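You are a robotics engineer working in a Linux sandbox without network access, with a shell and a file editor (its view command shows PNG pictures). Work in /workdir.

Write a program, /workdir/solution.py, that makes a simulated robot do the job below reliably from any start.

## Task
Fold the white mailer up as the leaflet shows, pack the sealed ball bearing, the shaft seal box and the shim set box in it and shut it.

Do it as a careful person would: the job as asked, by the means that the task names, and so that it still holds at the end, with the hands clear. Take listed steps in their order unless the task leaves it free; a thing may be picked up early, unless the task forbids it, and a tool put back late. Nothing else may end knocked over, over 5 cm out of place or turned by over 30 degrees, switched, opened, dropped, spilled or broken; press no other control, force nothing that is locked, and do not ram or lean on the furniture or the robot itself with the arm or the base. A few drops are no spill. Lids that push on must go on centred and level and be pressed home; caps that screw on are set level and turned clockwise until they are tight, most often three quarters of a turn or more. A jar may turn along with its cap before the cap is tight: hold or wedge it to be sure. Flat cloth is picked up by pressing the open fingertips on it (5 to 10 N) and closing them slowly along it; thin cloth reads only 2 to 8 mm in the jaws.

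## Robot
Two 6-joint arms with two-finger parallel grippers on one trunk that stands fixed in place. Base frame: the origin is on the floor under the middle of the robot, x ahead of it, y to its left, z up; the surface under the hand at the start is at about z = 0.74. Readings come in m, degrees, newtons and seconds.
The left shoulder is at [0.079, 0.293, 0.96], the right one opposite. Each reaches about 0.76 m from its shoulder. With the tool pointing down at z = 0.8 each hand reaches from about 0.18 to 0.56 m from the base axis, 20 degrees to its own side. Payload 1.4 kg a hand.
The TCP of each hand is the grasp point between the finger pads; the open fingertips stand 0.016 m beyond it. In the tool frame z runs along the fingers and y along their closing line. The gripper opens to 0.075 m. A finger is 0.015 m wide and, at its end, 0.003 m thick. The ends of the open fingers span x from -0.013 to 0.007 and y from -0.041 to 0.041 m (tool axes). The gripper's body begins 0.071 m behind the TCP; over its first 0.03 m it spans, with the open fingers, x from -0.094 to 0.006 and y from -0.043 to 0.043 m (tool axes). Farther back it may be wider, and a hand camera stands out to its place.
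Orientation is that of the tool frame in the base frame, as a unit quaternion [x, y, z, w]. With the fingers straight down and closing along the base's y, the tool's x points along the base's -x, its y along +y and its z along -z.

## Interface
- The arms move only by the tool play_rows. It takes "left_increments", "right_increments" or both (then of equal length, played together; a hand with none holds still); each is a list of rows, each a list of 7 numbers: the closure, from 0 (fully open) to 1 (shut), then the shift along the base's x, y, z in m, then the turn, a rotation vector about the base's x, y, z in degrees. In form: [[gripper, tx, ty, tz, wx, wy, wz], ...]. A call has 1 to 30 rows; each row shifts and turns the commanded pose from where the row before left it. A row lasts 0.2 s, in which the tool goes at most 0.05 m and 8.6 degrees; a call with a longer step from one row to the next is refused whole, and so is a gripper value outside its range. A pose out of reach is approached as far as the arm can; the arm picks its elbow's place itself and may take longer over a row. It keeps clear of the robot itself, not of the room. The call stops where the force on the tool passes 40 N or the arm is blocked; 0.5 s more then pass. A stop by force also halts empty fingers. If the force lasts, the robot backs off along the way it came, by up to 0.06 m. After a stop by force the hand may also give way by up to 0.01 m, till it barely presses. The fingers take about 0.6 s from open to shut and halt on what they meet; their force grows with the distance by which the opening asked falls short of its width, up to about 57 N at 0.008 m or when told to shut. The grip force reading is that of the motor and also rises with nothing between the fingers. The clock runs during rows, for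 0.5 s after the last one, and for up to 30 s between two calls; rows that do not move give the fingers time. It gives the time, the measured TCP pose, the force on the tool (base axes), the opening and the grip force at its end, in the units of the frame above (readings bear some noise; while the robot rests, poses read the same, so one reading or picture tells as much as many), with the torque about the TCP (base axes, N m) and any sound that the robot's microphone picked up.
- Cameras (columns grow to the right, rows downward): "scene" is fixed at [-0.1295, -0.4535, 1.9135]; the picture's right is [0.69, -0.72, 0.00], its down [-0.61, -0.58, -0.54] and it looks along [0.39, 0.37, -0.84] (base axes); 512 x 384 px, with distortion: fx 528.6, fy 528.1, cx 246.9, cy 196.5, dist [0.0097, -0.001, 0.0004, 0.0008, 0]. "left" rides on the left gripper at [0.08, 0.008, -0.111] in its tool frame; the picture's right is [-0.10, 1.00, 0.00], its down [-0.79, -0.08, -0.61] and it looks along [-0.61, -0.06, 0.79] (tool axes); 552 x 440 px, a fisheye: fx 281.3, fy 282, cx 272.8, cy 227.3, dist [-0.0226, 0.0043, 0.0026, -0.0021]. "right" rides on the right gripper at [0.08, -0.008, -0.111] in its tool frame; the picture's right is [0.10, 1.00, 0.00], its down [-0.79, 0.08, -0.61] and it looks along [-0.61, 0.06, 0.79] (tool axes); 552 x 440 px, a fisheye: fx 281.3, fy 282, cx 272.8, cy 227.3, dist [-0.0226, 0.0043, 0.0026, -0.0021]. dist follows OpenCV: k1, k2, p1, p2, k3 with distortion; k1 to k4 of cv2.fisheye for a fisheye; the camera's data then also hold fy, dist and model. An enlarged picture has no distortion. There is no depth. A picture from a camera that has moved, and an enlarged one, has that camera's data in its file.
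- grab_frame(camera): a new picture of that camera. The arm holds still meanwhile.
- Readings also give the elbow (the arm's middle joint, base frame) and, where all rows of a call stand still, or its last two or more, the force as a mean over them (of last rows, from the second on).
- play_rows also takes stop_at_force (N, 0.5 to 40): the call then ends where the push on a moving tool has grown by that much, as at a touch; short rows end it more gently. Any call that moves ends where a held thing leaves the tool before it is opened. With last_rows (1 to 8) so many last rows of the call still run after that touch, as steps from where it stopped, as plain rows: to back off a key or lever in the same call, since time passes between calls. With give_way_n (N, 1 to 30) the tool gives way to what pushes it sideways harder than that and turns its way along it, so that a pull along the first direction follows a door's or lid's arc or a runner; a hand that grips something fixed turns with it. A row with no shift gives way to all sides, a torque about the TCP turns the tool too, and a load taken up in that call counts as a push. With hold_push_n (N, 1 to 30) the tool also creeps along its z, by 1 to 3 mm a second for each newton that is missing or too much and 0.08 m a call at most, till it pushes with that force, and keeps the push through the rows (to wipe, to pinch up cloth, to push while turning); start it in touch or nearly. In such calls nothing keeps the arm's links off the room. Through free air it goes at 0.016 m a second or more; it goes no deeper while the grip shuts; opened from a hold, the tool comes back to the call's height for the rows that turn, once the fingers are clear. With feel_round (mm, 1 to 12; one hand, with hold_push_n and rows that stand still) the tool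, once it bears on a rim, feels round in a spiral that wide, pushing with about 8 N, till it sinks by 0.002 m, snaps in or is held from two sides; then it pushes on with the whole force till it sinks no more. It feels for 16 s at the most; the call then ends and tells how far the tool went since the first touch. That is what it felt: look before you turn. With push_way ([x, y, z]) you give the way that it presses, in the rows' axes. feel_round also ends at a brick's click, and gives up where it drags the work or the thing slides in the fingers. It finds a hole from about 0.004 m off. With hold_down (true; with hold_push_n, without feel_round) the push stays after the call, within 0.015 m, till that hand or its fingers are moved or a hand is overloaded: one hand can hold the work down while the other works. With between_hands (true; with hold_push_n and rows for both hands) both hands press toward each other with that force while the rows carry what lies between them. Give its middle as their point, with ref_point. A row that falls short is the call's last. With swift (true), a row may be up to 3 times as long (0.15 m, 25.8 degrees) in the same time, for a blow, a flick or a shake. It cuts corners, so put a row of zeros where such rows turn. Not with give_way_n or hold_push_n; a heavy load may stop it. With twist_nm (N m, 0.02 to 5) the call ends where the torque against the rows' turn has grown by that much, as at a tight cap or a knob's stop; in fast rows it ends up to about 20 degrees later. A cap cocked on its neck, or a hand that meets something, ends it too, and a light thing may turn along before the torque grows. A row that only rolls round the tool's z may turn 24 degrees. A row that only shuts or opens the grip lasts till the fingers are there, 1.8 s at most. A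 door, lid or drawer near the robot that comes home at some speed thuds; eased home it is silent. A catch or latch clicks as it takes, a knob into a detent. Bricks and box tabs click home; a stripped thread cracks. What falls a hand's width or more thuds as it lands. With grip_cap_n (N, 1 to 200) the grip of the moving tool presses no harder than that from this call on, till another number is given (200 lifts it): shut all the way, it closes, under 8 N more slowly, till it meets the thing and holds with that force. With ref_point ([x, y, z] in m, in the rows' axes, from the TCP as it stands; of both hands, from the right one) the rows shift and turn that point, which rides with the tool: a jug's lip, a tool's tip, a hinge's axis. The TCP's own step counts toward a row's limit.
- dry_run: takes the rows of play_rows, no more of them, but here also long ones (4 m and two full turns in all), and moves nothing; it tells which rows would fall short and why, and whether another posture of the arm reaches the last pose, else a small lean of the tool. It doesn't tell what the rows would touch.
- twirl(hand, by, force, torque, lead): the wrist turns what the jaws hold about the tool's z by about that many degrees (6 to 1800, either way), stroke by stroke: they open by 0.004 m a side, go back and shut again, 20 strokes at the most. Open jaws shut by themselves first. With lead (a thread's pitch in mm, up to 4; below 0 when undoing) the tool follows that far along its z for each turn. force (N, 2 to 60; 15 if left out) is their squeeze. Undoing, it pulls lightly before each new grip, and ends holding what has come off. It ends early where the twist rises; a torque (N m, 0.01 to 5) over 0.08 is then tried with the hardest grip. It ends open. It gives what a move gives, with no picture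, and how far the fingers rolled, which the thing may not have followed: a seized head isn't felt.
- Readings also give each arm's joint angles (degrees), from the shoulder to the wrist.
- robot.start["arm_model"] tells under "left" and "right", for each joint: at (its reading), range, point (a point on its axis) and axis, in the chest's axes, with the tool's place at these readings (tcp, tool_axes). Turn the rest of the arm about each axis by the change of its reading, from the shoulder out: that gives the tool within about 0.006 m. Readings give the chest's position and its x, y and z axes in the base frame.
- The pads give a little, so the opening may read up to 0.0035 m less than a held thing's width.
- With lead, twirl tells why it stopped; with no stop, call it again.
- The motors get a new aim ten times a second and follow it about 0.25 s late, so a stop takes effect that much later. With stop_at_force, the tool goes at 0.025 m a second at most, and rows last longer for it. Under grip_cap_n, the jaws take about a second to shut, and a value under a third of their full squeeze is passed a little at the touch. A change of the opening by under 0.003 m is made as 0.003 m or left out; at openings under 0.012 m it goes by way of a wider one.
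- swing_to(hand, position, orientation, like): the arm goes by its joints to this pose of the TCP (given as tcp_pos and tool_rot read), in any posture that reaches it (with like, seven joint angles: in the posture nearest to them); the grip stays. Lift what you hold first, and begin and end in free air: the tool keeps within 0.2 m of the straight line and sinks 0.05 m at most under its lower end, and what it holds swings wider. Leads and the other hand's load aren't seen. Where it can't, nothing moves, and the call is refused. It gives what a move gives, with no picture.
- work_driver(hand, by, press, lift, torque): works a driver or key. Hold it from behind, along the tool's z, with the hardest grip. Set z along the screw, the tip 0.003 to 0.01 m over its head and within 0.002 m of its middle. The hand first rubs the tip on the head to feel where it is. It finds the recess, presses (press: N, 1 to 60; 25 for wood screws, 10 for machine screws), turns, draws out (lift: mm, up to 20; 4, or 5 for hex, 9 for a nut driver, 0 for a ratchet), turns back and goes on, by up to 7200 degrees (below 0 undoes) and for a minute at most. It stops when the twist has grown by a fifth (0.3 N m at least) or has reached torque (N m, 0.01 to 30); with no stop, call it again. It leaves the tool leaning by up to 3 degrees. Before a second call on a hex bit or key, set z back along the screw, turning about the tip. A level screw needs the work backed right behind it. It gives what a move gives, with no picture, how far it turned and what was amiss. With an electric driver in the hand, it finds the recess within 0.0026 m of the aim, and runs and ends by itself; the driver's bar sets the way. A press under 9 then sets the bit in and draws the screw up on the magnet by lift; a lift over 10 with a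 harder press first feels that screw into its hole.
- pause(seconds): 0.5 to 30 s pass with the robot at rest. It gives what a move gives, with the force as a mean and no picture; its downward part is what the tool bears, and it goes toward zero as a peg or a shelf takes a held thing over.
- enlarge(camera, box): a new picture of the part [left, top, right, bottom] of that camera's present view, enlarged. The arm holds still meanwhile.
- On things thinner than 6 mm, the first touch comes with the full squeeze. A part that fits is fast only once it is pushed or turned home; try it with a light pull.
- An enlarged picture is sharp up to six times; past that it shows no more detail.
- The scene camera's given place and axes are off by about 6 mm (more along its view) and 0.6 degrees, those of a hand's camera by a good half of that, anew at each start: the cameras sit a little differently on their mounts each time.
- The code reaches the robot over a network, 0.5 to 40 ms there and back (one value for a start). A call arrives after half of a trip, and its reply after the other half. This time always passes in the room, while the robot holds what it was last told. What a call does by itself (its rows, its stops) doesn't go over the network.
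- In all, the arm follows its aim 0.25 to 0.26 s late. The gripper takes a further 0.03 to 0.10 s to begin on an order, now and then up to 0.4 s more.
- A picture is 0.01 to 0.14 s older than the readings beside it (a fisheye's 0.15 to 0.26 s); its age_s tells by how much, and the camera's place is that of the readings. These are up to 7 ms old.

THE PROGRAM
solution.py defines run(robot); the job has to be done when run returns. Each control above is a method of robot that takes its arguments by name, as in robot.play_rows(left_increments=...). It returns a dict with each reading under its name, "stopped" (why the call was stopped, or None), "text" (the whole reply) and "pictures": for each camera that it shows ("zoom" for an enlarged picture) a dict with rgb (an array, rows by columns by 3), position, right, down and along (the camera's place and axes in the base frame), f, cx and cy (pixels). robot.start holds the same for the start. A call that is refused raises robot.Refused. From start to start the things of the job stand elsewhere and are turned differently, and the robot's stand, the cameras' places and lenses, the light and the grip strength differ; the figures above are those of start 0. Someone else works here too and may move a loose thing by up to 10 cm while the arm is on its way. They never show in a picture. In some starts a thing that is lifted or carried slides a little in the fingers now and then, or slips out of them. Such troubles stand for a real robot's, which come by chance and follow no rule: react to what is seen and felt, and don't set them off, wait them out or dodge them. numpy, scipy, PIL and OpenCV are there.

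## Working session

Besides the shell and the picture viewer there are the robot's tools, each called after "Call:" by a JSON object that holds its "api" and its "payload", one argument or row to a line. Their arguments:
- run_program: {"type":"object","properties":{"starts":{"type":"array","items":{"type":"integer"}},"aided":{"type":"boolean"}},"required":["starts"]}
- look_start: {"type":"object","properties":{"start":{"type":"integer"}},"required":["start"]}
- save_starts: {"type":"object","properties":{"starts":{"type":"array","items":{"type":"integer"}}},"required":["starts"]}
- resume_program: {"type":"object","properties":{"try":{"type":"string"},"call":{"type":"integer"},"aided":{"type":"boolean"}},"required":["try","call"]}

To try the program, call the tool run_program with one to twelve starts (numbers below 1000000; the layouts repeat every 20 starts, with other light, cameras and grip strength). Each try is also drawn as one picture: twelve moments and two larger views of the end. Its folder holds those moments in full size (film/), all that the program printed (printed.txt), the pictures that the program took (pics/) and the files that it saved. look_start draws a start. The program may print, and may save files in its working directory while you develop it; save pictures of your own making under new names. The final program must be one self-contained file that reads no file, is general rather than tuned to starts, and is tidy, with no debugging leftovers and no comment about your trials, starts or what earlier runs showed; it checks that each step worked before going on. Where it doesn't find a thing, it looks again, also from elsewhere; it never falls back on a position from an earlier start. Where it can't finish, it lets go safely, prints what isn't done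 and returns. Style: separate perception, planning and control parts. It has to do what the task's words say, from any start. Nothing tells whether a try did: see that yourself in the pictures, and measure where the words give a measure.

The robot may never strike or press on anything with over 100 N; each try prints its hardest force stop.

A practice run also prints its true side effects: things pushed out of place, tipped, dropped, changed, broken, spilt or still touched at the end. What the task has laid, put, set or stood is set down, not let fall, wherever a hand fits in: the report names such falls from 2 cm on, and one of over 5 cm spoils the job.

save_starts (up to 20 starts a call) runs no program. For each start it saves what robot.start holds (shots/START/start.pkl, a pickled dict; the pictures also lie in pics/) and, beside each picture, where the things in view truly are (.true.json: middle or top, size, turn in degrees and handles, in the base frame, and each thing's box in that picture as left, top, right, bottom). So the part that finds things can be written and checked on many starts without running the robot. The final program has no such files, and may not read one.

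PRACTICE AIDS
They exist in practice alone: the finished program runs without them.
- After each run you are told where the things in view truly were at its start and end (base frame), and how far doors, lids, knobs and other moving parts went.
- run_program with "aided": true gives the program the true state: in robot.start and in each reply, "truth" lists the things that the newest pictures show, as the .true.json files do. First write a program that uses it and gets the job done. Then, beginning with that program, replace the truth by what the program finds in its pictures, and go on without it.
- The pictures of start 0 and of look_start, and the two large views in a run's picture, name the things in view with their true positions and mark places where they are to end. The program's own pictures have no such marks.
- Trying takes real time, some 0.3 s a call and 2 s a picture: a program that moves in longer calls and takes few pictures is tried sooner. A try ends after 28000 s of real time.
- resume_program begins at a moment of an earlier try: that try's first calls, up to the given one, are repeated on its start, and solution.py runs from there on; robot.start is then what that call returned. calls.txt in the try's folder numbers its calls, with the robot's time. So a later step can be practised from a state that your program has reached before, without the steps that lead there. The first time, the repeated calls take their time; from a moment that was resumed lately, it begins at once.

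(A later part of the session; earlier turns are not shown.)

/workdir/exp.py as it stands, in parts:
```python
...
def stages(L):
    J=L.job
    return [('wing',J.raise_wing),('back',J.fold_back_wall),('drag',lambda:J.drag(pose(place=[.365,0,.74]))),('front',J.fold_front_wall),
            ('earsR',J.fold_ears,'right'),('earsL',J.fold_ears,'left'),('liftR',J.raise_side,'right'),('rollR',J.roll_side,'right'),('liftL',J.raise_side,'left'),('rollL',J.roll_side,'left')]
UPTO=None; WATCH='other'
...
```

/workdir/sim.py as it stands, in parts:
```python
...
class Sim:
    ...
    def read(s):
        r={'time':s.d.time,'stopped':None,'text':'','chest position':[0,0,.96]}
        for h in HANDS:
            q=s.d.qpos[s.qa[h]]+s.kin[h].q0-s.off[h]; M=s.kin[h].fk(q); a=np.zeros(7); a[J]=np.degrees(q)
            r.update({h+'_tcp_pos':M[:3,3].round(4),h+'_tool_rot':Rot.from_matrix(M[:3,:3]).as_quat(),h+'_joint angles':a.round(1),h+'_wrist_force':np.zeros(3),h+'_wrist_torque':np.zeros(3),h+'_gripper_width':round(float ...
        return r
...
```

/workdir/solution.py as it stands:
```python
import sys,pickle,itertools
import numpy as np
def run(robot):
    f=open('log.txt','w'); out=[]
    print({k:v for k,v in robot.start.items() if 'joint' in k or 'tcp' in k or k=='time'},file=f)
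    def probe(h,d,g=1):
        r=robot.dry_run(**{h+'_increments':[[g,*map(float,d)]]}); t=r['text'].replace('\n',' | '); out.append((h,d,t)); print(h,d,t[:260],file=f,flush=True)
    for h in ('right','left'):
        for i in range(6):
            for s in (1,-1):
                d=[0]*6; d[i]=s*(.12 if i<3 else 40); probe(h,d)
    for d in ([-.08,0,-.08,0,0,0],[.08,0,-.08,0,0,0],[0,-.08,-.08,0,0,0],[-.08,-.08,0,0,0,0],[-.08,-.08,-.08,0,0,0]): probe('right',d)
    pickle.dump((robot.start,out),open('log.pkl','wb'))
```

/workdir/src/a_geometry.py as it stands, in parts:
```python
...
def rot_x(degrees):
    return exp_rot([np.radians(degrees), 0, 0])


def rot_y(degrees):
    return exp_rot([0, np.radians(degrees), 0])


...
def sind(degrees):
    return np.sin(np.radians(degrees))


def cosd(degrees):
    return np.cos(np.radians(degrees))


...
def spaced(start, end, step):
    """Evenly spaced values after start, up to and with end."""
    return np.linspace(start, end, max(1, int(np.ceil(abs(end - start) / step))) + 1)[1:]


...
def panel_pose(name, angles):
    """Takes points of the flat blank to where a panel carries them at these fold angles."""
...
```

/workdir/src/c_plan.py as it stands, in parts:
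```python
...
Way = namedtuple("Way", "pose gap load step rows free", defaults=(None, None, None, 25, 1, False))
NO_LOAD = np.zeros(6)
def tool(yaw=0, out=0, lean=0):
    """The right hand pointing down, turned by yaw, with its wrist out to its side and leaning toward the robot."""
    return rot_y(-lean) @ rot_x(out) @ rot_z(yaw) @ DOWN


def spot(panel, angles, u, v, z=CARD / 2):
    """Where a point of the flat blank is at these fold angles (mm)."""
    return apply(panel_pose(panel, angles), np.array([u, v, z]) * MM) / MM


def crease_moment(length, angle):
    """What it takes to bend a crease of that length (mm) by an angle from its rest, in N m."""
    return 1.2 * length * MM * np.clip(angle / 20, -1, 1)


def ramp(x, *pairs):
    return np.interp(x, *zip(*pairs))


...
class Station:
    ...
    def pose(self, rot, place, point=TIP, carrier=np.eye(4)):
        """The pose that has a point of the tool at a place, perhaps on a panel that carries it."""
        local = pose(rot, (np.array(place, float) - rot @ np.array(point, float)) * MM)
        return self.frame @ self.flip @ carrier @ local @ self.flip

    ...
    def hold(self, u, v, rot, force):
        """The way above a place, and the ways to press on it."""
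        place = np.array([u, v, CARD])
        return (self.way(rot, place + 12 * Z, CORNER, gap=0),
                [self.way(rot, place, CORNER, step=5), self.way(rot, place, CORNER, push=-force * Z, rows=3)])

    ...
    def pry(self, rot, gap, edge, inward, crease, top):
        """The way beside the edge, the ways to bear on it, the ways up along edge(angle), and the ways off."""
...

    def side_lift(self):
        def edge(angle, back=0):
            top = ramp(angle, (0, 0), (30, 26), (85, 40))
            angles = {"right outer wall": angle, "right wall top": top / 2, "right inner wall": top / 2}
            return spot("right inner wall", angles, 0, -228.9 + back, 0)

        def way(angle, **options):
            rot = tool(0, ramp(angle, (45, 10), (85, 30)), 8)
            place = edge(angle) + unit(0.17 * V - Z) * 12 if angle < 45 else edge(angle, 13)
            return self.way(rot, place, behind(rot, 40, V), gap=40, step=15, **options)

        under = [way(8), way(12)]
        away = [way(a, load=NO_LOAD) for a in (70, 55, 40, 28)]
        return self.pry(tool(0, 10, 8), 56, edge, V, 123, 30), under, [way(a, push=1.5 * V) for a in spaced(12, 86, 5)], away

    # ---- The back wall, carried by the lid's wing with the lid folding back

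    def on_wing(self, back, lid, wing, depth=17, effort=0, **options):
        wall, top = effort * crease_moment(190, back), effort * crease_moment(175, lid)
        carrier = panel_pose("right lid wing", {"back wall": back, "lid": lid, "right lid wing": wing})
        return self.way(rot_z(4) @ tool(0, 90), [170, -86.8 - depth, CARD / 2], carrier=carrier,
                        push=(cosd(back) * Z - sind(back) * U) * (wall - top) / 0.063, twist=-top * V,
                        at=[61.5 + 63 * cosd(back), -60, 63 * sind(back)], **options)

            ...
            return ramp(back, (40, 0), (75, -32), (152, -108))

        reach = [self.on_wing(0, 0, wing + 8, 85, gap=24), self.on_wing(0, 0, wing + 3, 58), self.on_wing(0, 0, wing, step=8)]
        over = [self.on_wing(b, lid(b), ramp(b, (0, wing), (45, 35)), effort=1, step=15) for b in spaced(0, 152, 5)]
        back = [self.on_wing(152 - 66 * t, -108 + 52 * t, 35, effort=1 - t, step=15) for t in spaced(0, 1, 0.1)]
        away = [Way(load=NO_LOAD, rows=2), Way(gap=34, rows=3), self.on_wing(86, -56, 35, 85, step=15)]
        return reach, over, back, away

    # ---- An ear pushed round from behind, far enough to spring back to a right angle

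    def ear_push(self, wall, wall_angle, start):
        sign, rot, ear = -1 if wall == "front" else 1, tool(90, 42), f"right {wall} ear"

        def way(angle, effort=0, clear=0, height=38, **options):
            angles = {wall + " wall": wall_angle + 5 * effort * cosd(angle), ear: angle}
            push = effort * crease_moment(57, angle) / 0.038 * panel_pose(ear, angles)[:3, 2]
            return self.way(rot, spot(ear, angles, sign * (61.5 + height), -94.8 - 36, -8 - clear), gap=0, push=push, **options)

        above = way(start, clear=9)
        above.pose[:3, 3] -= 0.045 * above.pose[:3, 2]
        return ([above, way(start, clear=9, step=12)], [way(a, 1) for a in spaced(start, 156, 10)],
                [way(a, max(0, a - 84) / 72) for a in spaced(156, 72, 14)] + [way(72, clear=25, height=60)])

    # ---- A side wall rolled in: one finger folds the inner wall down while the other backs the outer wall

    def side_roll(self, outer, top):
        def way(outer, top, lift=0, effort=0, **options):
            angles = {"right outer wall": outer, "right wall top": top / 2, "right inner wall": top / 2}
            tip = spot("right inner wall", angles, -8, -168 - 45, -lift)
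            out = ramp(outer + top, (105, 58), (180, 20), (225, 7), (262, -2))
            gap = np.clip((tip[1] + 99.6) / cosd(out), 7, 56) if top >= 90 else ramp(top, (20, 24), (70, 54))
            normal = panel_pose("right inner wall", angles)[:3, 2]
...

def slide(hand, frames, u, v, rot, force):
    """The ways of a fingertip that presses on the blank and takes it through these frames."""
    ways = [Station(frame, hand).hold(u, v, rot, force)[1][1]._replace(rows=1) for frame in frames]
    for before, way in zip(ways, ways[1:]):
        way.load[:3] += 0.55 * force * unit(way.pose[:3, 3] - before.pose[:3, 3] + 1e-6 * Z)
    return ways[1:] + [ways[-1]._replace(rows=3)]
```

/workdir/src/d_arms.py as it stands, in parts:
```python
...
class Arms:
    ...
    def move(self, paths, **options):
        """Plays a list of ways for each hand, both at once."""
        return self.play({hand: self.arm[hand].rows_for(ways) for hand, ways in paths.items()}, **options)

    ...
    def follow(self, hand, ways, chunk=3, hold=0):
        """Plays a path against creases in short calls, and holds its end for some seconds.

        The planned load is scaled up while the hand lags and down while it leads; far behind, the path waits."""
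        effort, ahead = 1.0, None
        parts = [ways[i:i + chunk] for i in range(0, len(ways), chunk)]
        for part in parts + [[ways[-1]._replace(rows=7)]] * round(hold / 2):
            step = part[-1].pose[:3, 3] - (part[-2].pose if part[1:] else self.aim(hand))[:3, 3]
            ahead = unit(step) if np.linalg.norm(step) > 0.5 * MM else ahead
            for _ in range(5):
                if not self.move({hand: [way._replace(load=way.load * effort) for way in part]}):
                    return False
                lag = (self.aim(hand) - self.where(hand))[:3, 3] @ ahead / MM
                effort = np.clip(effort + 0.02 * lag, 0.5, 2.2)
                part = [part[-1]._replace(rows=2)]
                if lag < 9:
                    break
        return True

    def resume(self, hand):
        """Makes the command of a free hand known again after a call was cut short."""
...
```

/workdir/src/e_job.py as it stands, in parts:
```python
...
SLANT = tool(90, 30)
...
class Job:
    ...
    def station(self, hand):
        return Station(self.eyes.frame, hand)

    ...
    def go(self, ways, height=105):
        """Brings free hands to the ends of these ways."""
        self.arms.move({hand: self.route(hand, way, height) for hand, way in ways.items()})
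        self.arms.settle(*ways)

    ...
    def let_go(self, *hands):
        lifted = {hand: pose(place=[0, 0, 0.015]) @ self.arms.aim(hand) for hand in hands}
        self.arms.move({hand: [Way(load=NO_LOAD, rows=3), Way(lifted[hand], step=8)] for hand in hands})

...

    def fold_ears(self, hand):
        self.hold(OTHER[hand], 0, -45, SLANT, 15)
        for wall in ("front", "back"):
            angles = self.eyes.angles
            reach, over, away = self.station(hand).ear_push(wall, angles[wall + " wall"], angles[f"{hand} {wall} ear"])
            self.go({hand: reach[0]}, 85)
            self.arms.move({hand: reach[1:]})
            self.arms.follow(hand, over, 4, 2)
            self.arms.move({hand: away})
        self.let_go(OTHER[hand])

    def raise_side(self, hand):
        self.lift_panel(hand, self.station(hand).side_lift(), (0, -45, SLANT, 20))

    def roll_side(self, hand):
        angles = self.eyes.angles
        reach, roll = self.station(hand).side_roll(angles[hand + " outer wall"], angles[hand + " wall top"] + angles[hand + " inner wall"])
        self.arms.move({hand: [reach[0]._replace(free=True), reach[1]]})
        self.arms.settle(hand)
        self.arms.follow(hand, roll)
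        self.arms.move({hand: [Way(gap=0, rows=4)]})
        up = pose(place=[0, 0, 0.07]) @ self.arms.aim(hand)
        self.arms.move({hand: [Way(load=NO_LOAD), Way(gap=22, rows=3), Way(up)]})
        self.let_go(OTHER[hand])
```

```bash
cd /workdir && python3 - <<'E'
p='src/c_plan.py'; s=open(p).read()
a=s.index('    # ---- An ear pushed'); b=s.index('    # ---- A side wall rolled')
s=s[:a]+'''    # ---- An ear pinched and twisted, far enough to spring back to a right angle

    def ear_twist(self, wall, wall_angle, start):
        sign, lean, first = (-1, 0, max(start, 18)) if wall == "front" else (1, 32, start)
        rot = np.array([[0, 0, -sign], [-sign, 0, 0], [0, 1, 0]]) @ rot_y(-lean)
        ear = f"right {wall} ear"

        def way(angle, back=0, effort=0, turn=0, **options):
            carrier = panel_pose(ear, {wall + " wall": wall_angle, ear: angle})
            return self.way(rot_x(-turn) @ rot, [sign * (61.5 + 41), -94.8 - 33, CARD / 2], (1, 0, 16 + back), carrier,
                            push=0 * Z, twist=-sign * effort * crease_moment(57, angle) * Z, **options)

        return ([way(start, 42, turn=first - start, gap=26), way(start, turn=first - start, step=10)],
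                way(first, gap=0, rows=3), [way(a, effort=1) for a in spaced(first, 152, 6.4)],
                [way(a, effort=(a - 86) / 66) for a in spaced(152, 86, 6.4)] + [Way(gap=24, rows=2), way(86, 45, step=15)])

'''+s[b:]
open(p,'w').write(s)
p='src/e_job.py'; s=open(p).read()
a=s.index('    def fold_ears('); b=s.index('    def raise_side(')
s=s[:a]+'''    def fold_ears(self, hand):
        self.hold(OTHER[hand], 0, -195, tool(-10), 10)
        for wall in ("front", "back"):
            angles = self.eyes.angles
            reach, pinch, over, away = self.station(hand).ear_twist(wall, angles[wall + " wall"], angles[f"{hand} {wall} ear"])
            self.go({hand: reach[0]}, 85)
            self.arms.move({hand: reach[1:]})
            self.arms.move({hand: [pinch]})
            self.arms.follow(hand, over, 8, 2)
            self.arms.move({hand: away})
        self.let_go(OTHER[hand])

'''+s[b:]
open(p,'w').write(s)
p='src/d_arms.py'; s=open(p).read()
s=s.replace('''                if lag < 9:
                    break
''','''                if lag < 9:
                    break
            else:
                return False
''').replace("for _ in range(5):\n                if not self.move","for _ in range(4):\n                if not self.move")
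open(p,'w').write(s)
E
python3 exp.py earsR earsL -v 30,35 | cut -c1-180
```

```text
-- earsR
[112] go l(4,197,12) e(-2,1,-2) w-0   WARN {'arms 27'}
[116] hold l(6,196,3) e(-0,-0,0) w-0  lI|lp:6 lI|lm:7
[117] go r(-73,-127,85) e(2,1,2) w26 BW=82 FW=79 L=-58 lI|lp:11 lI|lm:13
[120] 90 r(-70,-129,41) e(-1,-1,-1) w26  lI|lp:10 lI|lm:13
[122] 91 r(-55,-128,44) e(2,-2,1) w2 BW=80 FW=82 LFE=-1 L=-60 RBE=-1 RFE=18 box=376,-2,1,y2,t0 lI|lp:10 lI|lm:12 rFE|rm:67 rFE|rp:68
[124] 92 x1.0 r(-32,-107,48) e(5,-1,1) w2 RFE=69 RLW=48 lI|lp:13 lI|lm:18 rFE|rp:58 rFE|rm:58
[126] 92 x1.0 r(-35,-75,46) e(4,3,0) w2 RFE=120 box=376,-1,0,y2,t0 lI|lp:9 lI|lm:15 rFE|rp:57 rFE|rm:58
[128] 92 x0.9 r(-50,-61,45) e(2,5,1) w2 RFE=152 box=375,-1,1,y2,t0 lI|lp:7 lI|lm:16 rFE|rp:59 rFE|rm:59
[130] 92 x0.9 r(-49,-61,46) e(3,4,2) w2 box=376,-2,1,y3,t0 lI|lm:21 rFE|rp:59 rFE|rm:59 lI|lp:10
[132] 93 r(-41,-97,92) e(0,0,1) w24 BW=82 RFE=86 box=375,-2,1,y3,t0 lI|lp:11 lI|lm:17 rFE|rp:58 rFE|rm:61
[133] go r(78,-152,74) e(-0,-2,-2) w26 FW=79 box=375,-2,1,y2,t0 lI|lp:7 lI|lm:17
[138] 90 r(97,-133,56) e(27,-6,15) w26 L=-82 RLW=62 box=375,-2,0,y2,t0 lI|lp:7 lI|lm:16 rW|rm:5
[140] 91 r(101,-132,56) e(30,-4,15) w-0 BW=92 L=-90 lI|lp:7 lI|lm:16 rW|rm:5
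[142] 92 x1.0 r(73,-126,63) e(28,-9,17) w-0 BW=90 L=-77 RLW=57 lI|lp:9 lI|lm:14 rW|rm:4 rW|rp:4
[144] 92 x1.4 r(74,-126,63) e(28,-9,17) w-0 box=375,-1,0,y2,t0 lI|lp:9 lI|lm:14 rW|rp:3
[146] 92 x1.9 r(73,-126,63) e(28,-9,17) w-0 L=-75 lI|lp:8 lI|lm:14 rW|rp:3
[148] 92 x2.2 r(73,-126,63) e(28,-9,17) w-0  lI|lp:9 lI|lm:14 rW|rp:3
[151] 93 r(20,-98,91) e(-0,1,2) w24 BW=82 L=-59 RBE=4 RLW=51 box=374,-1,0,y2,t0 lI|lp:8 lI|lm:18 rW|rp:4 rBE|rp:7
[152] let_go l(8,196,19) e(2,0,1) w-0  lI|lp:4 lI|lm:15
== earsR done: call 152 t=166 BW=81 FW=79 LBE=-2 L=-59 RBE=4 RFE=86 RLW=51 box=374,-1,0,y2,t0
-- earsL
[153] go r(4,-199,12) e(-2,-3,-2) w-0  
[157] hold r(6,-196,3) e(0,0,0) w-0  rI|rp:5 rI|rm:6
[158] go l(-78,128,82) e(-0,0,-0) w26  rI|rp:7 rI|rm:8
[160] 90 l(-70,129,41) e(-1,1,-1) w26  rI|rp:7 rI|rm:8
[162] 91 l(-59,128,43) e(-0,2,-1) w2 LBE=-1 LFE=18 RLW=49 rI|rp:10 rI|rm:12 lFE|lp:60 lFE|lm:45
[164] 92 x1.0 l(-38,107,48) e(1,0,0) w2 LFE=70 box=373,-1,0,y2,t0 lFE|lp:59 lFE|lm:59 rI|rp:8 rI|rm:10
[166] 92 x1.0 l(-39,77,47) e(3,-1,0) w2 LFE=120 box=374,-0,0,y2,t0 lFE|lp:58 lFE|lm:62 rI|rp:10 rI|rm:13
[168] 92 x1.0 l(-52,64,45) e(2,-2,0) w2 BW=80 LFE=152 L=-61 RFE=84 box=375,0,1,y2,t0 lFE|lp:58 lFE|lm:61 rI|rp:8 rI|rm:13
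[170] 92 x1.0 l(-53,64,44) e(1,-1,-0) w2 box=375,0,0,y2,t0 lFE|lp:57 lFE|lm:58 rI|rp:5 rI|rm:10
[172] 93 l(-45,96,94) e(1,-1,2) w24 LFE=87 box=374,-0,0,y2,t0 lFE|lp:57 lFE|lm:58 rI|rp:7 rI|rm:12
[173] go l(74,151,75) e(-0,1,-2) w26  rI|rp:6 rI|rm:11
[176] 90 l(73,133,45) e(4,5,4) w26 BW=77 LLW=-5 L=-64 rI|rp:5 rI|rm:10 lW|lp:2
[178] 91 l(67,127,41) e(-2,-1,-1) w2 BW=81 LLW=-2 L=-59 RBE=2 box=373,-0,1,y2,t0 rI|rp:8 rI|rm:13 lBE|lp:57 lBE|lm:47
[180] 92 x1.0 l(38,117,45) e(-6,-0,-0) w2 LBE=46 box=368,-1,0,y4,t0 lBE|lp:63 lBE|lm:64 rI|rp:5 rI|rm:9
[182] 92 x0.9 l(31,92,47) e(-4,1,1) w2 LBE=96 box=369,-1,1,y3,t0 lBE|lp:59 lBE|lm:59 rI|rp:6 rI|rm:10
[184] 92 x0.9 l(48,69,46) e(-1,2,2) w2 LBE=145 L=-62 box=372,-2,1,y3,t1 lBE|lp:60 lBE|lm:57 rI|rp:9 rI|rm:13
[186] 92 x1.0 l(52,67,46) e(0,2,2) w2 LBE=152 RLW=47 box=373,-2,1,y2,t1 lBE|lp:57 lBE|lm:58 rI|rp:5 rI|rm:9
[188] 92 x1.0 l(54,67,45) e(2,1,1) w2 L=-64 box=374,-2,1,y2,t0 lBE|lp:60 lBE|lm:60 rI|rp:11 rI|rm:13
[190] 93 l(18,98,90) e(0,-1,2) w24 LBE=87 ROW=-3 box=374,-3,2,y2,t1 lBE|lp:61 lBE|lm:58 rI|rp:10 rI|rm:12
[191] let_go r(8,-196,19) e(2,-0,1) w-0 box=374,-3,1,y2,t0 rI|rp:7 rI|rm:10
== earsL done: call 191 t=213 BW=82 FW=78 LBE=87 LFE=86 LLW=-2 L=-63 RFE=84 RLW=47 ROW=-2 box=374,-3,1,y2,t0
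```

```bash
cd /workdir && python3 - <<'E'
p='src/c_plan.py'; s=open(p).read()
a=s.index('    def ear_twist('); b=s.index('    # ---- A side wall rolled')
s=s[:a]+'''    def ear_twist(self, wall, wall_angle, start):
        """A front ear is met turned, to spare the wrist's range; a back ear tilted, to pass the lid's wing."""
        sign, ear = -1 if wall == "front" else 1, f"right {wall} ear"
        lean, first, tilt = (0, max(start, 18), 0) if wall == "front" else (35, start, 20)
        rot = np.array([[0, 0, -sign], [-sign, 0, 0], [0, 1, 0]]) @ rot_y(-lean)

        def way(angle, back=0, effort=0, askew=0, **options):
            raised = wall_angle + tilt * (1 - askew) * ramp(angle, (start, 0.4), (50, 0))
            carrier = panel_pose(ear, {wall + " wall": raised, ear: angle})
            return self.way(rot_x(askew * (start - first)) @ rot_y(-askew * tilt) @ rot,
                            [sign * (61.5 + 42), -94.8 - 34, CARD / 2 - askew * tilt / 8], (1, 0, 16 + back), carrier,
                            push=0 * Z, twist=-sign * effort * crease_moment(57, angle) * Z, **options)

        return ([way(start, 38, askew=1, gap=26), way(start, askew=1, step=10)],
                way(first, gap=0, rows=4), [way(a, effort=1) for a in spaced(first, 152, 6.4)],
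                [way(a, effort=(a - 86) / 66) for a in spaced(152, 86, 6.4)] + [Way(gap=24, rows=2), way(86, 45, step=15)])

'''+s[b:]
open(p,'w').write(s)
E
python3 exp.py earsR earsL -v 30,35 | cut -c1-180 | grep -v "FE|"
```

```text
-- earsR
[112] go l(4,197,12) e(-2,1,-2) w-0   WARN {'arms 27'}
[116] hold l(6,196,3) e(-0,-0,0) w-0  lI|lp:6 lI|lm:7
[117] go r(-76,-129,79) e(-1,-1,-1) w26 BW=82 FW=79 L=-58 lI|lp:11 lI|lm:13
[122] 90 r(-70,-130,41) e(-1,-1,-1) w26  lI|lp:10 lI|lm:13
[135] go r(68,-152,70) e(-1,-1,-2) w26  lI|lp:6 lI|lm:18
[138] 90 r(75,-129,42) e(1,-1,0) w26 BW=79 L=-60 box=374,-1,0,y2,t0 lI|lp:6 lI|lm:18
[140] 91 r(66,-127,46) e(1,2,2) w2 BW=87 FW=78 LBE=-1 L=-71 RLW=50 box=374,-2,1,y2,t0 lI|lp:6 lI|lm:17 rBE|rp:43 rBE|rm:58
[142] 92 x1.0 r(46,-117,49) e(1,1,2) w2 BW=81 LOW=-2 L=-63 RBE=47 RLW=47 box=376,-2,1,y3,t0 lI|lp:7 lI|lm:17 rBE|rp:59 rBE|rm:61
[144] 92 x1.0 r(37,-91,50) e(1,0,1) w2 LOW=0 RBE=97 RFE=84 box=376,-3,0,y3,t0 lI|lp:9 lI|lm:15 rBE|rp:63 rBE|rm:59
[146] 92 x1.0 r(51,-67,50) e(1,-0,4) w2 L=-60 RBE=147 ROW=-2 box=375,-4,2,y2,t1 lI|lp:10 lI|lm:14 rBE|rp:59 rBE|rm:62
[148] 92 x1.0 r(52,-67,49) e(-1,-2,3) w2 BW=79 RBE=152 box=373,-4,1,y2,t0 lI|lp:7 lI|lm:10 rBE|rp:58 rBE|rm:59
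[150] 92 x1.0 r(48,-69,49) e(-5,-5,3) w2 ROW=0 box=368,-4,0,y1,t0 lI|lp:10 lI|lm:11 rBE|rp:60 rBE|rm:60
[152] 93 r(18,-99,92) e(1,0,2) w24 RBE=86 box=369,-5,0,y1,t0 lI|lp:15 lI|lm:14 rBE|rp:66 rBE|rm:62
[153] let_go l(6,193,19) e(1,-3,2) w-0 BW=81 lI|lp:12 lI|lm:8
== earsR done: call 153 t=166 BW=81 FW=79 L=-59 RBE=86 RFE=83 RLW=47 box=369,-5,0,y1,t0
-- earsL
[154] go r(4,-198,12) e(-2,-2,-2) w-0  
[158] hold r(5,-196,2) e(-0,-0,-0) w-0  rI|rp:5 rI|rm:5
[159] go l(-77,129,80) e(0,0,-0) w26  rI|rp:7 rI|rm:7
[161] 90 l(-70,129,42) e(-0,1,-1) w26  rI|rp:7 rI|rm:8
[174] go l(64,151,72) e(-1,1,-1) w26  rI|rp:7 rI|rm:9
[177] 90 l(70,129,42) e(-1,-0,-1) w26  rI|rp:7 rI|rm:9
[179] 91 l(58,129,45) e(-4,-0,2) w2 BW=88 L=-58 box=365,-6,1,y2,t0 rI|rp:7 rI|rm:9 lBE|lp:56 lBE|lm:57
[181] 92 x1.0 l(37,116,49) e(-5,-0,2) w2 BW=80 LBE=50 ROW=0 box=365,-6,0,y2,t0 lBE|lp:58 lBE|lm:58 rI|rp:6 rI|rm:8
[183] 92 x0.9 l(31,88,50) e(-4,-0,2) w2 LBE=101 box=366,-6,0,y2,t0 lBE|lp:64 lBE|lm:58 rI|rp:11 rI|rm:12
[185] 92 x0.9 l(51,64,47) e(-2,-1,2) w2 LBE=152 L=-63 box=367,-7,0,y1,t0 lBE|lp:61 lBE|lm:57 rI|rp:8 rI|rm:10
[187] 92 x1.0 l(52,64,47) e(-0,-1,2) w2 box=368,-6,0,y1,t0 lBE|lp:57 lBE|lm:58 rI|rp:6 rI|rm:8
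[189] 93 l(15,99,90) e(0,-0,1) w24 BW=82 LBE=87 ROW=-2 box=369,-7,1,y1,t0 lBE|lp:61 lBE|lm:59 rI|rp:8 rI|rm:10
[190] let_go r(7,-197,19) e(2,-1,2) w-0  rI|rp:7 rI|rm:9
== earsL done: call 190 t=213 BW=82 FW=79 LBE=87 LFE=87 L=-63 RBE=85 RFE=84 RLW=48 ROW=-2 box=369,-7,1,y1,t0
```

```bash
cd /workdir && sed -i 's/sed -i//' exp.py && python3 - <<'E'
p='exp.py'; s=open(p).read()
s=s.replace("('liftR',J.raise_side,'right'),('rollR',J.roll_side,'right'),('liftL',J.raise_side,'left'),('rollL',J.roll_side,'left')","('liftL',J.raise_side,'left'),('rollL',J.roll_side,'left'),('liftR',J.raise_side,'right'),('rollR',J.roll_side,'right')")
open(p,'w').write(s)
E
python3 exp.py liftL rollL -v 0,8 | cut -c1-200
```

```text
-- liftL
[191] go r(-4,-41,13) e(-4,-1,-4) w-0 l(4,212,11) e(-1,2,-2) w56  
[195] hold r(-1,-39,5) e(-1,0,-0) w-0 ROW=0 box=369,-6,0,y1,t0 b|rp:9 b|rm:11
[197] 47 l(5,201,6) e(-0,-0,1) w56  b|rp:11 b|rm:13 lp|tb:9 lI|lp:5
[199] 48 l(4,158,92) e(-1,-7,-1) w56 LIW=20 LOW=24 LWT=23 box=369,-7,0,y1,t0 lI|lp:5 b|rp:11 b|rm:14
[201] 49 l(3,206,31) e(-3,5,-0) w40 LIW=4 LOW=7 LWT=6 lI|lp:2 b|rp:11 b|rm:14
[203] 50 x1.0 l(3,185,72) e(-3,7,-0) w40 LIW=14 LOW=17 LWT=17 lI|lp:3 b|rp:11 b|rm:14
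[205] 50 x1.1 l(3,153,99) e(-3,4,1) w40 LIW=22 LOW=28 LWT=26 lI|lp:3 b|rp:11 b|rm:14
[207] 50 x1.1 l(3,118,117) e(-3,-0,3) w40 LIW=24 LOW=42 LWT=33 L=-61 lI|lp:2 b|rp:11 b|rm:14
[209] 50 x1.1 l(7,77,129) e(2,-10,7) w40 LIW=8 LOW=25 LWT=15 lI|lp:2 b|rp:11 b|rm:13
[211] 50 x0.9 l(5,50,124) e(0,-6,3) w40  b|rp:11 b|rm:13
[213] 51 l(5,176,74) e(-1,0,-1) w40  b|rp:11 b|rm:13
== liftL done: call 213 t=238 BW=81 FW=79 LBE=87 LFE=87 LIW=7 LOW=24 LWT=14 L=-61 RBE=85 RFE=84 RLW=48 box=369,-7,0,y1,t0
-- rollL
[215] 102 l(-6,204,49) e(0,-0,1) w25 LIW=0 LOW=13 LWT=6 box=369,-6,0,y1,t0 lI|lp:1 b|rp:11 b|rm:13
[218] 104 x1.0 l(-7,154,93) e(-1,-4,3) w27 LOW=18 LWT=8 b|rp:11 b|rm:13
[220] 104 x0.9 l(-7,100,101) e(-1,-3,0) w29  b|rp:11 b|rm:13
[222] 104 x0.9 l(-9,78,89) e(-3,-2,-3) w37  b|rp:11 b|rm:13
[224] 104 x0.8 l(-9,77,75) e(-3,1,-6) w48  b|rp:11 b|rm:13
[226] 104 x0.7 l(-10,78,62) e(-4,3,-6) w54  b|rp:11 b|rm:13
[228] 104 x0.6 l(-11,80,50) e(-4,6,-7) w54  b|rp:11 b|rm:13
[230] 104 x0.5 l(-11,82,39) e(-4,7,-6) w50  b|rp:11 b|rm:22
[232] 104 x0.5 l(-11,84,30) e(-3,5,-5) w42  b|rp:11 b|rm:22
[234] 104 x0.5 l(-10,87,23) e(-3,3,-4) w31  b|rp:9 b|rm:10
[236] 104 x0.5 l(-10,92,18) e(-2,2,-4) w18  b|rp:11 b|rm:12
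[238] 104 x0.5 l(-10,97,16) e(-2,2,-4) w9  b|rp:9 b|rm:22
[240] 105 l(-8,96,17) e(0,1,-3) w2 LBE=90 LFE=90 box=370,-6,1,y0,t0 lBE|lp:17 b|rp:15 b|rm:22 lFE|lp:44 lFE|lm:40 lBE|lm:13
[242] 107 l(-5,98,92) e(3,3,3) w22 LBE=87 LFE=88 box=370,-6,0,y0,t0 lFE|lp:26 lBE|lp:33 lFE|lm:23 lBE|lm:32 b|rp:15 b|rm:15
[243] let_go r(0,-38,22) e(0,2,2) w-0  b|rp:12 b|rm:12
== rollL done: call 243 t=260 BW=81 FW=79 LBE=87 LFE=88 LOW=19 LWT=8 L=-61 RBE=85 RFE=84 RLW=48 box=370,-6,0,y0,t0
```

View /workdir/tmp/a.png

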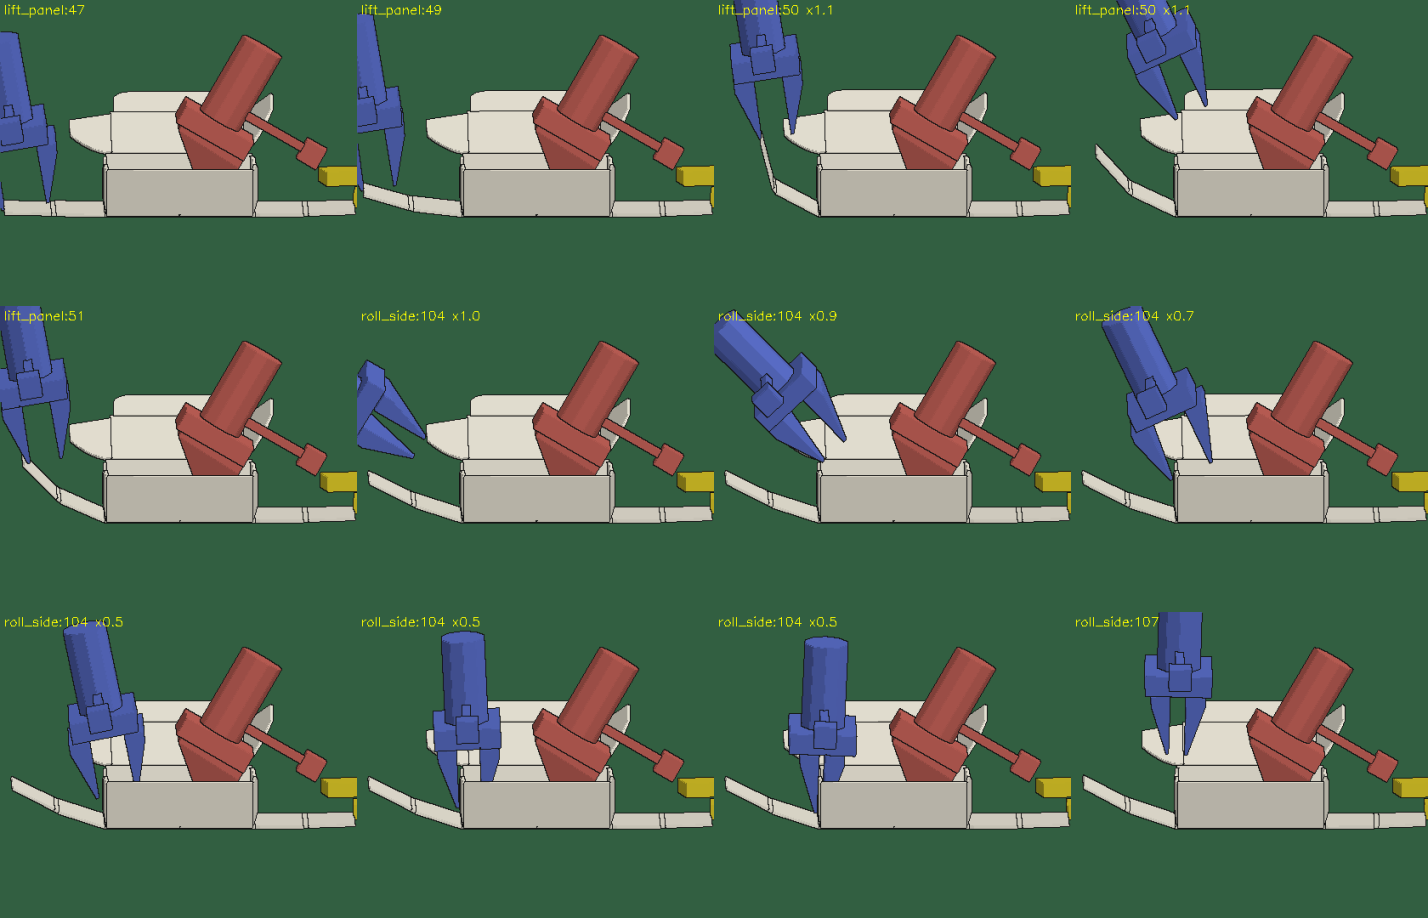

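```bash
cd /workdir && python3 - <<'E'
p='src/c_plan.py'; s=open(p).read()
a=s.index('    def side_lift('); b=s.index('    # ---- The back wall')
s=s[:a]+s[b:]
a=s.index('    # ---- A side wall rolled'); b=s.index('def slide(')
s=s[:a]+'''    # ---- A side wall rolled in: one finger turns the inner wall over, the other comes to back the outer wall

    def side_roll(self):
        def shape(turn):
            outer = ramp(turn, (0, 0), (75, 30), (190, 90))
            return {"right outer wall": outer, "right wall top": (turn - outer) / 2, "right inner wall": (turn - outer) / 2}

        def edge(turn):
            return spot("right inner wall", shape(turn), 0, -228.9, 0)

        def way(turn, effort=1, **options):
            angles = shape(turn)
            out = ramp(turn, (110, 45), (180, 22), (225, 8), (262, 0))
            tip = spot("right inner wall", angles, -8, -168 - 43, 0)
            if turn < 65:
                tip = edge(turn) - 8 * U + 18 * (cosd(65) * V - sind(65) * Z)
            backing = max(8, (tip[1] + 99) / cosd(out))
            gap = ramp(turn, (60, 0), (130, 64), (170, 64), (200, backing))
            levers = [(tip - spot("right wall top", angles, 0, -164.7))[1:], (tip - [0, -98.3, CARD / 2])[1:]]
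            moments = [crease_moment(117, angles["right wall top"]), crease_moment(123, angles["right outer wall"])]
            alone = np.linalg.lstsq([(z * MM, -v * MM) for v, z in levers], moments, rcond=0.15)[0]
            share = ramp(turn, (185, 0), (205, 1))
            push = (1 - share) * alone + share * np.array([3, 3 * cosd(turn)])
            return self.way(tool(0, out, 8), tip, (1, gap / 2, 16), gap=gap, push=effort * np.r_[0, push], **options)

        low = tool(0, 45, 8)
        under = [self.way(low, [-8, -250, 24], gap=0), self.way(low, [-8, -236, 9], step=8), self.way(low, [-8, -219, 9], step=8)]
        return self.pry(tool(0, 10, 8), 56, edge, V, 180, 75), under, [way(t) for t in spaced(20, 270, 7)]


'''+s[b:]
open(p,'w').write(s)
p='src/e_job.py'; s=open(p).read()
a=s.index('    def raise_side(')
s=s[:a]+'''    def roll_side(self, hand):
        (beside, bear, rise, off), under, roll = self.station(hand).side_roll()
        self.hold(OTHER[hand], 0, -45, SLANT, 20, beside)
        self.arms.move({hand: bear})
        self.arms.move({hand: rise})
        self.arms.move({hand: off + under})
        self.arms.follow(hand, roll)
        self.arms.move({hand: [Way(gap=0, rows=4)]})
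        up = pose(place=[0, 0, 0.07]) @ self.arms.aim(hand)
        self.arms.move({hand: [Way(load=NO_LOAD), Way(gap=22, rows=3), Way(up)]})
        self.let_go(OTHER[hand])
'''
open(p,'w').write(s)
p='exp.py'; s=open(p).read()
s=s.replace("('liftL',J.raise_side,'left'),","").replace("('liftR',J.raise_side,'right'),","")
open(p,'w').write(s)
E
python3 exp.py rollL -v 0,8 | cut -c1-200
```

```text
-- rollL
[191] go r(-3,-40,15) e(-3,-1,-3) w-0 l(3,212,11) e(-3,2,-3) w56  
[194] hold r(-1,-39,5) e(-1,0,-0) w-0 ROW=0 box=369,-6,0,y1,t0 b|rp:9 b|rm:11
[196] 99 l(4,201,6) e(-1,0,1) w56  b|rp:11 b|rm:13 lp|tb:8 lI|lp:5
[198] 100 l(3,136,102) e(-2,-11,-1) w56 LIW=25 LOW=28 LWT=34 lI|lp:6 b|rp:12 b|rm:14
[200] 101 l(-8,218,9) e(-0,-1,-0) w-0 LIW=8 LOW=9 LWT=13 lI|lp:2 b|rp:11 b|rm:14
[202] 102 x1.0 l(-7,203,46) e(1,-1,2) w-0 LOW=19 LWT=16 b|rp:11 b|rm:13 lI|lm:1
[204] 102 x1.0 l(-7,182,70) e(1,-2,2) w1 LIW=13 LOW=29 LWT=21 L=-61 lI|lm:1 b|rp:11 b|rm:13
[206] 102 x0.9 l(-6,168,76) e(1,0,-1) w20 LIW=19 LOW=35 LWT=30 lI|lm:3 b|rp:11 b|rm:13
[208] 102 x0.9 l(-5,151,80) e(2,1,-1) w40 LIW=22 LOW=47 LWT=34 lI|lm:3 b|rp:11 b|rm:13
[210] 102 x0.9 l(-4,131,79) e(2,-2,2) w59 LOW=61 LWT=38 lI|lm:3 b|rp:9 b|rm:11
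[212] 102 x0.9 l(-4,112,76) e(1,-2,2) w64 LOW=73 LWT=45 lI|lm:3 b|rp:11 b|rm:13
[214] 102 x0.9 l(-5,93,69) e(1,-3,2) w64 LOW=84 LWT=54 lI|lm:3 b|rp:11 b|rm:13
[216] 102 x0.8 l(-6,78,58) e(1,-0,2) w56 LBE=93 LFE=96 LIW=28 LOW=91 LWT=64 lI|lm:4 b|rp:12 b|rm:13 lFE|lT:4 lBE|lT:4
[218] 102 x0.9 l(-6,76,53) e(1,-0,9) w47 LBE=95 LFE=98 LIW=37 LWT=68 lI|lm:4 b|rp:9 b|rm:11 lFE|lT:6 lBE|lO:3 lBE|lT:4 lO|lp:6
[220] 102 x1.0 l(-5,80,49) e(2,-1,16) w38 LIW=52 box=369,-7,0,y1,t0 lO|lp:11 lI|lm:5 b|rp:11 b|rm:22 lFE|lT:2 lBE|lO:2 lBE|lT:1 lFE|lI:4
[222] 102 x1.3 l(-5,80,49) e(2,-0,16) w37  lO|lp:8 lI|lm:4 b|rp:11 b|rm:13 lFE|lT:3 lFE|lI:3 lBE|lO:2
[224] 102 x1.6 l(-6,80,49) e(2,-1,15) w38 LBE=99 lO|lp:9 lI|lm:4 b|rp:11 b|rm:22 lFE|lT:3 lFE|lI:2 lBE|lO:2
[226] 102 x1.9 l(-6,80,48) e(2,-1,15) w37  lO|lp:9 lI|lm:4 b|rp:14 b|rm:18 lFE|lO:2 lFE|lT:3 lFE|lI:2 lBE|lO:3
[228] 103 l(-5,96,46) e(3,15,13) w9 FW=81 LBE=90 LFE=90 LIW=114 LWT=63 lO|lp:60 lI|lm:55 b|rp:14 b|rm:18 lFE|lT:36 lBE|lO:1 lBE|lT:14 lFE|lI:27 lBE|lI:12
[230] 105 l(-5,82,80) e(2,1,-24) w23 LBE=88 LFE=88 LIW=92 LOW=87 LWT=47 ROW=9 box=369,-8,16,y1,t9 lO|lp:57 lI|lm:58 b|rp:17 b|rm:21 lFE|lT:17 lFE|lI:18 lBE|lT:8 lBE|lI:15 lFE|lO:3 lBE|lO:2
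[231] let_go r(-1,-33,24) e(-1,7,4) w-0 LWT=45 box=368,-2,29,y2,t14 lO|lp:9 lI|lm:7 b|rp:14 b|rm:18 lFE|lO:2 lFE|lI:5 lBE|lO:2 lBE|lI:4
== rollL done: call 231 t=249 BW=81 FW=81 LBE=88 LFE=88 LIW=92 LOW=86 LWT=45 L=-60 RBE=85 RFE=84 RLW=48 ROW=10 box=368,-2,29,y2,t14
```

```bash
cd /workdir && python3 - <<'E'
p='src/c_plan.py'; s=open(p).read()
s=s.replace('''            out = ramp(turn, (110, 45), (180, 22), (225, 8), (262, 0))
            tip = spot("right inner wall", angles, -8, -168 - 43, 0)
            if turn < 65:
                tip = edge(turn) - 8 * U + 18 * (cosd(65) * V - sind(65) * Z)
            backing = max(8, (tip[1] + 99) / cosd(out))
            gap = ramp(turn, (60, 0), (130, 64), (170, 64), (200, backing))
''','''            tip = spot("right inner wall", angles, -8, -168 - 39, 0)
            if turn < 65:
                tip = edge(turn) - 8 * U + 22 * (cosd(65) * V - sind(65) * Z)
            span = (tip - [0, -99, 25])[1:]
            out = ramp(turn, (170, 45), (190, np.degrees(np.arctan2(span[1], span[0]))))
            gap = ramp(turn, (60, 0), (130, 64), (165, 64), (190, np.linalg.norm(span)))
''')
s=s.replace("np.array([3, 3 * cosd(turn)])","np.array([4, 3 * cosd(turn)])")
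open(p,'w').write(s)
p='src/e_job.py'; s=open(p).read()
s=s.replace("self.arms.move({hand: [Way(load=NO_LOAD), Way(gap=22, rows=3), Way(up)]})","self.arms.move({hand: [Way(load=NO_LOAD), Way(gap=30, rows=4), Way(up)]})")
open(p,'w').write(s)
E
python3 exp.py rollL -v 0,8 | cut -c1-200 | tail -12
```

```text
[210] 102 x0.9 l(-5,134,73) e(0,0,0) w59 LIW=24 LOW=58 LWT=41 lI|lm:4 b|rp:12 b|rm:13
[212] 102 x0.9 l(-5,113,67) e(-0,-1,1) w64 LOW=70 LWT=48 lI|lm:4 b|rp:12 b|rm:13
[214] 102 x0.9 l(-4,93,58) e(0,-1,1) w64 LOW=81 LWT=58 lI|lm:4 b|rp:12 b|rm:13
[216] 102 x0.9 l(-5,78,48) e(0,1,3) w60 LBE=92 LFE=95 LOW=90 LWT=66 lI|lm:4 b|rp:12 b|rm:22 lO|lp:3 lFE|lT:5
[218] 102 x1.0 l(-4,78,42) e(2,0,3) w49 LBE=101 LFE=99 LIW=44 LOW=92 box=369,-7,0,y1,t0 lO|lp:3 lI|lm:5 b|rp:9 b|rm:22 lFE|lT:8 lBE|lT:6 lFE|lI:12 lBE|lO:4
[220] 102 x1.0 l(-4,82,36) e(3,-0,5) w37 LBE=97 LFE=97 LIW=69 lO|lp:5 lI|lm:5 b|rp:11 b|rm:22 lFE|lT:12 lFE|lI:13 lBE|lO:6 lBE|lI:2
[222] 102 x1.1 l(-4,88,32) e(4,0,4) w24 LBE=94 LFE=94 LIW=91 lO|lp:8 lI|lm:5 b|rp:12 b|rm:13 lFE|lT:26 lFE|lI:17 lBE|lO:3
[224] 102 x1.2 l(-3,95,30) e(5,1,5) w10 FW=82 LBE=90 LFE=90 LOW=89 LWT=86 lO|lp:16 lI|lm:11 b|rp:12 b|rm:13 lFE|lT:48 lFE|lI:21 lBE|lT:22 lBE|lI:12
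[226] 103 l(-3,96,30) e(5,1,5) w9 LWT=90 lO|lp:60 lI|lm:53 b|rp:12 b|rm:19 lFE|lT:71 lFE|lI:20 lBE|lT:48 lBE|lI:20
[228] 105 l(-6,95,97) e(2,0,2) w30 BW=84 FW=84 lO|lp:55 lI|lm:60 b|rp:11 b|rm:13 lFE|lO:2 lFE|lT:15 lFE|lI:9 lBE|lO:2 lBE|lT:14 lBE|lI:10
[229] let_go r(0,-38,22) e(0,2,2) w-0  b|rp:7 b|rm:17 lFE|lT:2 lBE|lT:2
== rollL done: call 229 t=249 BW=84 FW=84 LBE=89 LFE=89 LIW=90 LOW=89 LWT=90 L=-60 RBE=85 RFE=84 RLW=48 box=369,-7,0,y1,t0
```

```bash
cd /workdir && printf "import sys\nsys.path.insert(0,'/workdir')\nfrom exp import run\n" > solution.py
```

```text
(no output)
```

Call:
{"api": "run_program", "payload": {
  "starts": [11],
  "aided": true
}}

```text
start 11: the program crashed; ended at 12 s after 7 calls; force stops 0; side effects: kit mailer lid is still touched; kit mailer right dust is still touched; picture: runs/020_start11/film.png
truly, at the start (base frame, m): white mailer middle [0.331, -0.001, 0.741], turned -90.0 degrees; sealed ball bearing middle [0.477, 0.334, 0.75], turned -121.0 degrees; white mailer inside top [0.335, -0.001, 0.743], turned -90.0 degrees; shaft seal box middle [0.584, -0.193, 0.749], turned -78.0 degrees; shim set box middle [0.42, -0.291, 0.748], turned 17.0 degrees; white mailer right outer wall middle [0.331, -0.131, 0.741], turned to 0.0 degrees (shut 90.0, open 0.0); white mailer right wall top middle [0.331, -0.166, 0.741], turned to 0.0 degrees (shut 90.0, open 0.0); white mailer right front ear middle [0.239, -0.123, 0.741], turned to -0.0 degrees (shut 90.0, open 0.0); white mailer right inner wall middle [0.331, -0.2, 0.741], turned to 0.0 degrees (shut 90.0, open 0.0); white mailer right back ear middle [0.423, -0.123, 0.741], turned to 0.0 degrees (shut 90.0, open 0.0); white mailer left front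 ear middle [0.24, 0.122, 0.741], turned to -0.0 degrees (shut 90.0, open 0.0); white mailer front wall middle [0.238, -0.001, 0.741], turned to 0.0 degrees (shut 90.0, open 0.0); white mailer left outer wall middle [0.331, 0.129, 0.741], turned to 0.0 degrees (shut 90.0, open 0.0); white mailer left wall top middle [0.331, 0.164, 0.741], turned to 0.0 degrees (shut 90.0, open 0.0); white mailer back wall middle [0.424, -0.001, 0.741], turned to -0.0 degrees (shut 90.0, open 0.0); white mailer left inner wall middle [0.332, 0.198, 0.741], turned to 0.0 degrees (shut 90.0, open 0.0)
truly, at the end (base frame, m): white mailer middle [0.331, -0.001, 0.742], turned -90.0 degrees; sealed ball bearing middle [0.477, 0.334, 0.75], turned -121.0 degrees; white mailer inside top [0.335, -0.001, 0.743], turned -90.0 degrees; shaft seal box middle [0.584, -0.193, 0.749], turned -78.0 degrees; shim set box middle [0.42, -0.291, 0.748], turned 17.0 degrees; white mailer right lid wing middle [0.516, -0.112, 0.742], turned to 0.0 degrees (shut 90.0, open 0.0); white mailer lid middle [0.516, -0.001, 0.741], turned to 0.0 degrees (shut 90.0, open 0.0); white mailer left lid wing middle [0.517, 0.109, 0.742], turned to 0.0 degrees (shut 90.0, open 0.0); white mailer tuck flap middle [0.603, -0.001, 0.741], turned to 0.0 degrees (shut 90.0, open 0.0); white mailer right back ear middle [0.423, -0.123, 0.742], turned to 0.0 degrees (shut 90.0, open 0.0); white mailer back wall middle [0.424, -0.001, 0.741], turned to -0.0 degrees (shut 90.0, open 0.0); white mailer left back ear middle [0.423, 0.121, 0.742], turned to 0.0 degrees (shut 90.0, open 0.0); white mailer right outer wall middle [0.331, -0.131, 0.742], turned to -0.0 degrees (shut 90.0, open 0.0); white mailer right wall top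 middle [0.331, -0.166, 0.742], turned to -0.0 degrees (shut 90.0, open 0.0); white mailer left outer wall middle [0.331, 0.129, 0.741], turned to 0.0 degrees (shut 90.0, open 0.0); white mailer right inner wall middle [0.331, -0.2, 0.742], turned to -0.0 degrees (shut 90.0, open 0.0)
truly, parts that move: white mailer right outer wall turns from 90 (shut) to 0 (open) degrees: 0 at the start, 0 to 0 on the way, -0 at the end; white mailer right wall top turns from 90 (shut) to 0 (open) degrees: 0 at the start, 0 to 0 on the way, -0 at the end; white mailer right front ear turns from 90 (shut) to 0 (open) degrees: -0 at the start, -0 to -0 on the way, -0 at the end; white mailer right inner wall turns from 90 (shut) to 0 (open) degrees: 0 at the start, 0 to 0 on the way, -0 at the end; white mailer right back ear turns from 90 (shut) to 0 (open) degrees: 0 at the start, 0 to 0 on the way, 0 at the end; white mailer left front ear turns from 90 (shut) to 0 (open) degrees: -0 at the start, -0 to -0 on the way, -0 at the end; white mailer front wall turns from 90 (shut) to 0 (open) degrees: 0 at the start, 0 to 0 on the way, 0 at the end; white mailer left outer wall turns from 90 (shut) to 0 (open) degrees: 0 at the start, 0 to 0 on the way, 0 at the end
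Traceback (most recent call last):
  File "/workdir/exp.py", line 11, in run
    L.stage(n,f,*a)
    ~~~~~~~^^^^^^^^
  File "/workdir/lab.py", line 94, in stage
    s.tap.p('--',name); fn(*a); s.done.append(name); s.tap.tag=name+' end'; s.eyes.look(); os.makedirs('/workdir/ck',exist_ok=True)
                        ~~^^^^
  File "/workdir/src/e_job.py", line 54, in raise_wing
    self.lift_panel("right", self.station("right").wing_lift(), (185, -60, tool(90, 38, 10), 15))
    ~~~~~~~~~~~~~~~^^^^^^^^^^^^^^^^^^^^^^^^^^^^^^^^^^^^^^^^^^^^^^^^^^^^^^^^^^^^^^^^^^^^^^^^^^^^^^
  File "/workdir/src/e_job.py", line 47, in lift_panel
    self.arms.move({hand: bear})
    ~~~~~~~~~~~~~~^^^^^^^^^^^^^^
  File "/workdir/src/d_arms.py", line 108, in move
    return self.play({hand: self.arm[hand].rows_for(ways) for hand, ways in paths.items()}, **options)
           ~~~~~~~~~^^^^^^^^^^^^^^^^^^^^^^^^^^^^^^^^^^^^^^^^^^^^^^^^^^^^^^^^^^^^^^^^^^^^^^^^^^^^^^^^^^
  File "/workdir/lab.py", line 74, in logged
    if not any(f.function=='settle' for f in inspect.stack(0)[:3]): s.see(f'{fr[0].function}:{fr[0].lineno}'+''.join(f" x{f.frame.f_locals['effort']:.1f}" for f in inspect.stack(0) if f.function=='follow') if fr else '',list(rows),fr[0].function if fr else '')
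                                                                    ~~~~~^^^^^^^^^^^^^^^^^^^^^^^^^^^^^^^^^^^^^^^^^^^^^^^^^^^^^^^^^^^^^^^^^^^^^^^^^^^^^^^^^^^^^^^^^^^^^^^^^^^^^^^^^^^^^^^^^^^^^^^^^^^^^^^^^^^^^^^^^^^^^^^^^^^^^^^^^^^^^^^^^^^^^^^^^^^^^^^^^^^^^^^^^^^
  File "/workdir/lab.py", line 87, in see
    elif s.watch and not moving: s.tap.grab_frame(camera=s.watch if s.watch!='other' else OTHER[hands[0]])
                                 ~~~~~~~~~~~~~~~~^^^^^^^^^^^^^^^^^^^^^^^^^^^^^^^^^^^^^^^^^^^^^^^^^^^^^^^^^
  File "/workdir/lab.py", line 21, in call
    r=getattr(s.robot,name)(**k); s.n+=1; s.upd(r); lite={a:b for a,b in r.items() if a not in('pictures','truth')}
                                          ~~~~~^^^
  File "/workdir/lab.py", line 17, in upd
    n=t['name'].replace('white mailer ','').replace('tuck flap','tuck'); s.truth[n]=t; s.seen[n]=r['time']
                                                                                                 ~^^^^^^^^
KeyError: 'time'
```

```bash
cd /workdir && sed -i "s/; s.seen\[n\]=r\['time'\]//" lab.py
```

```text
(no output)
```

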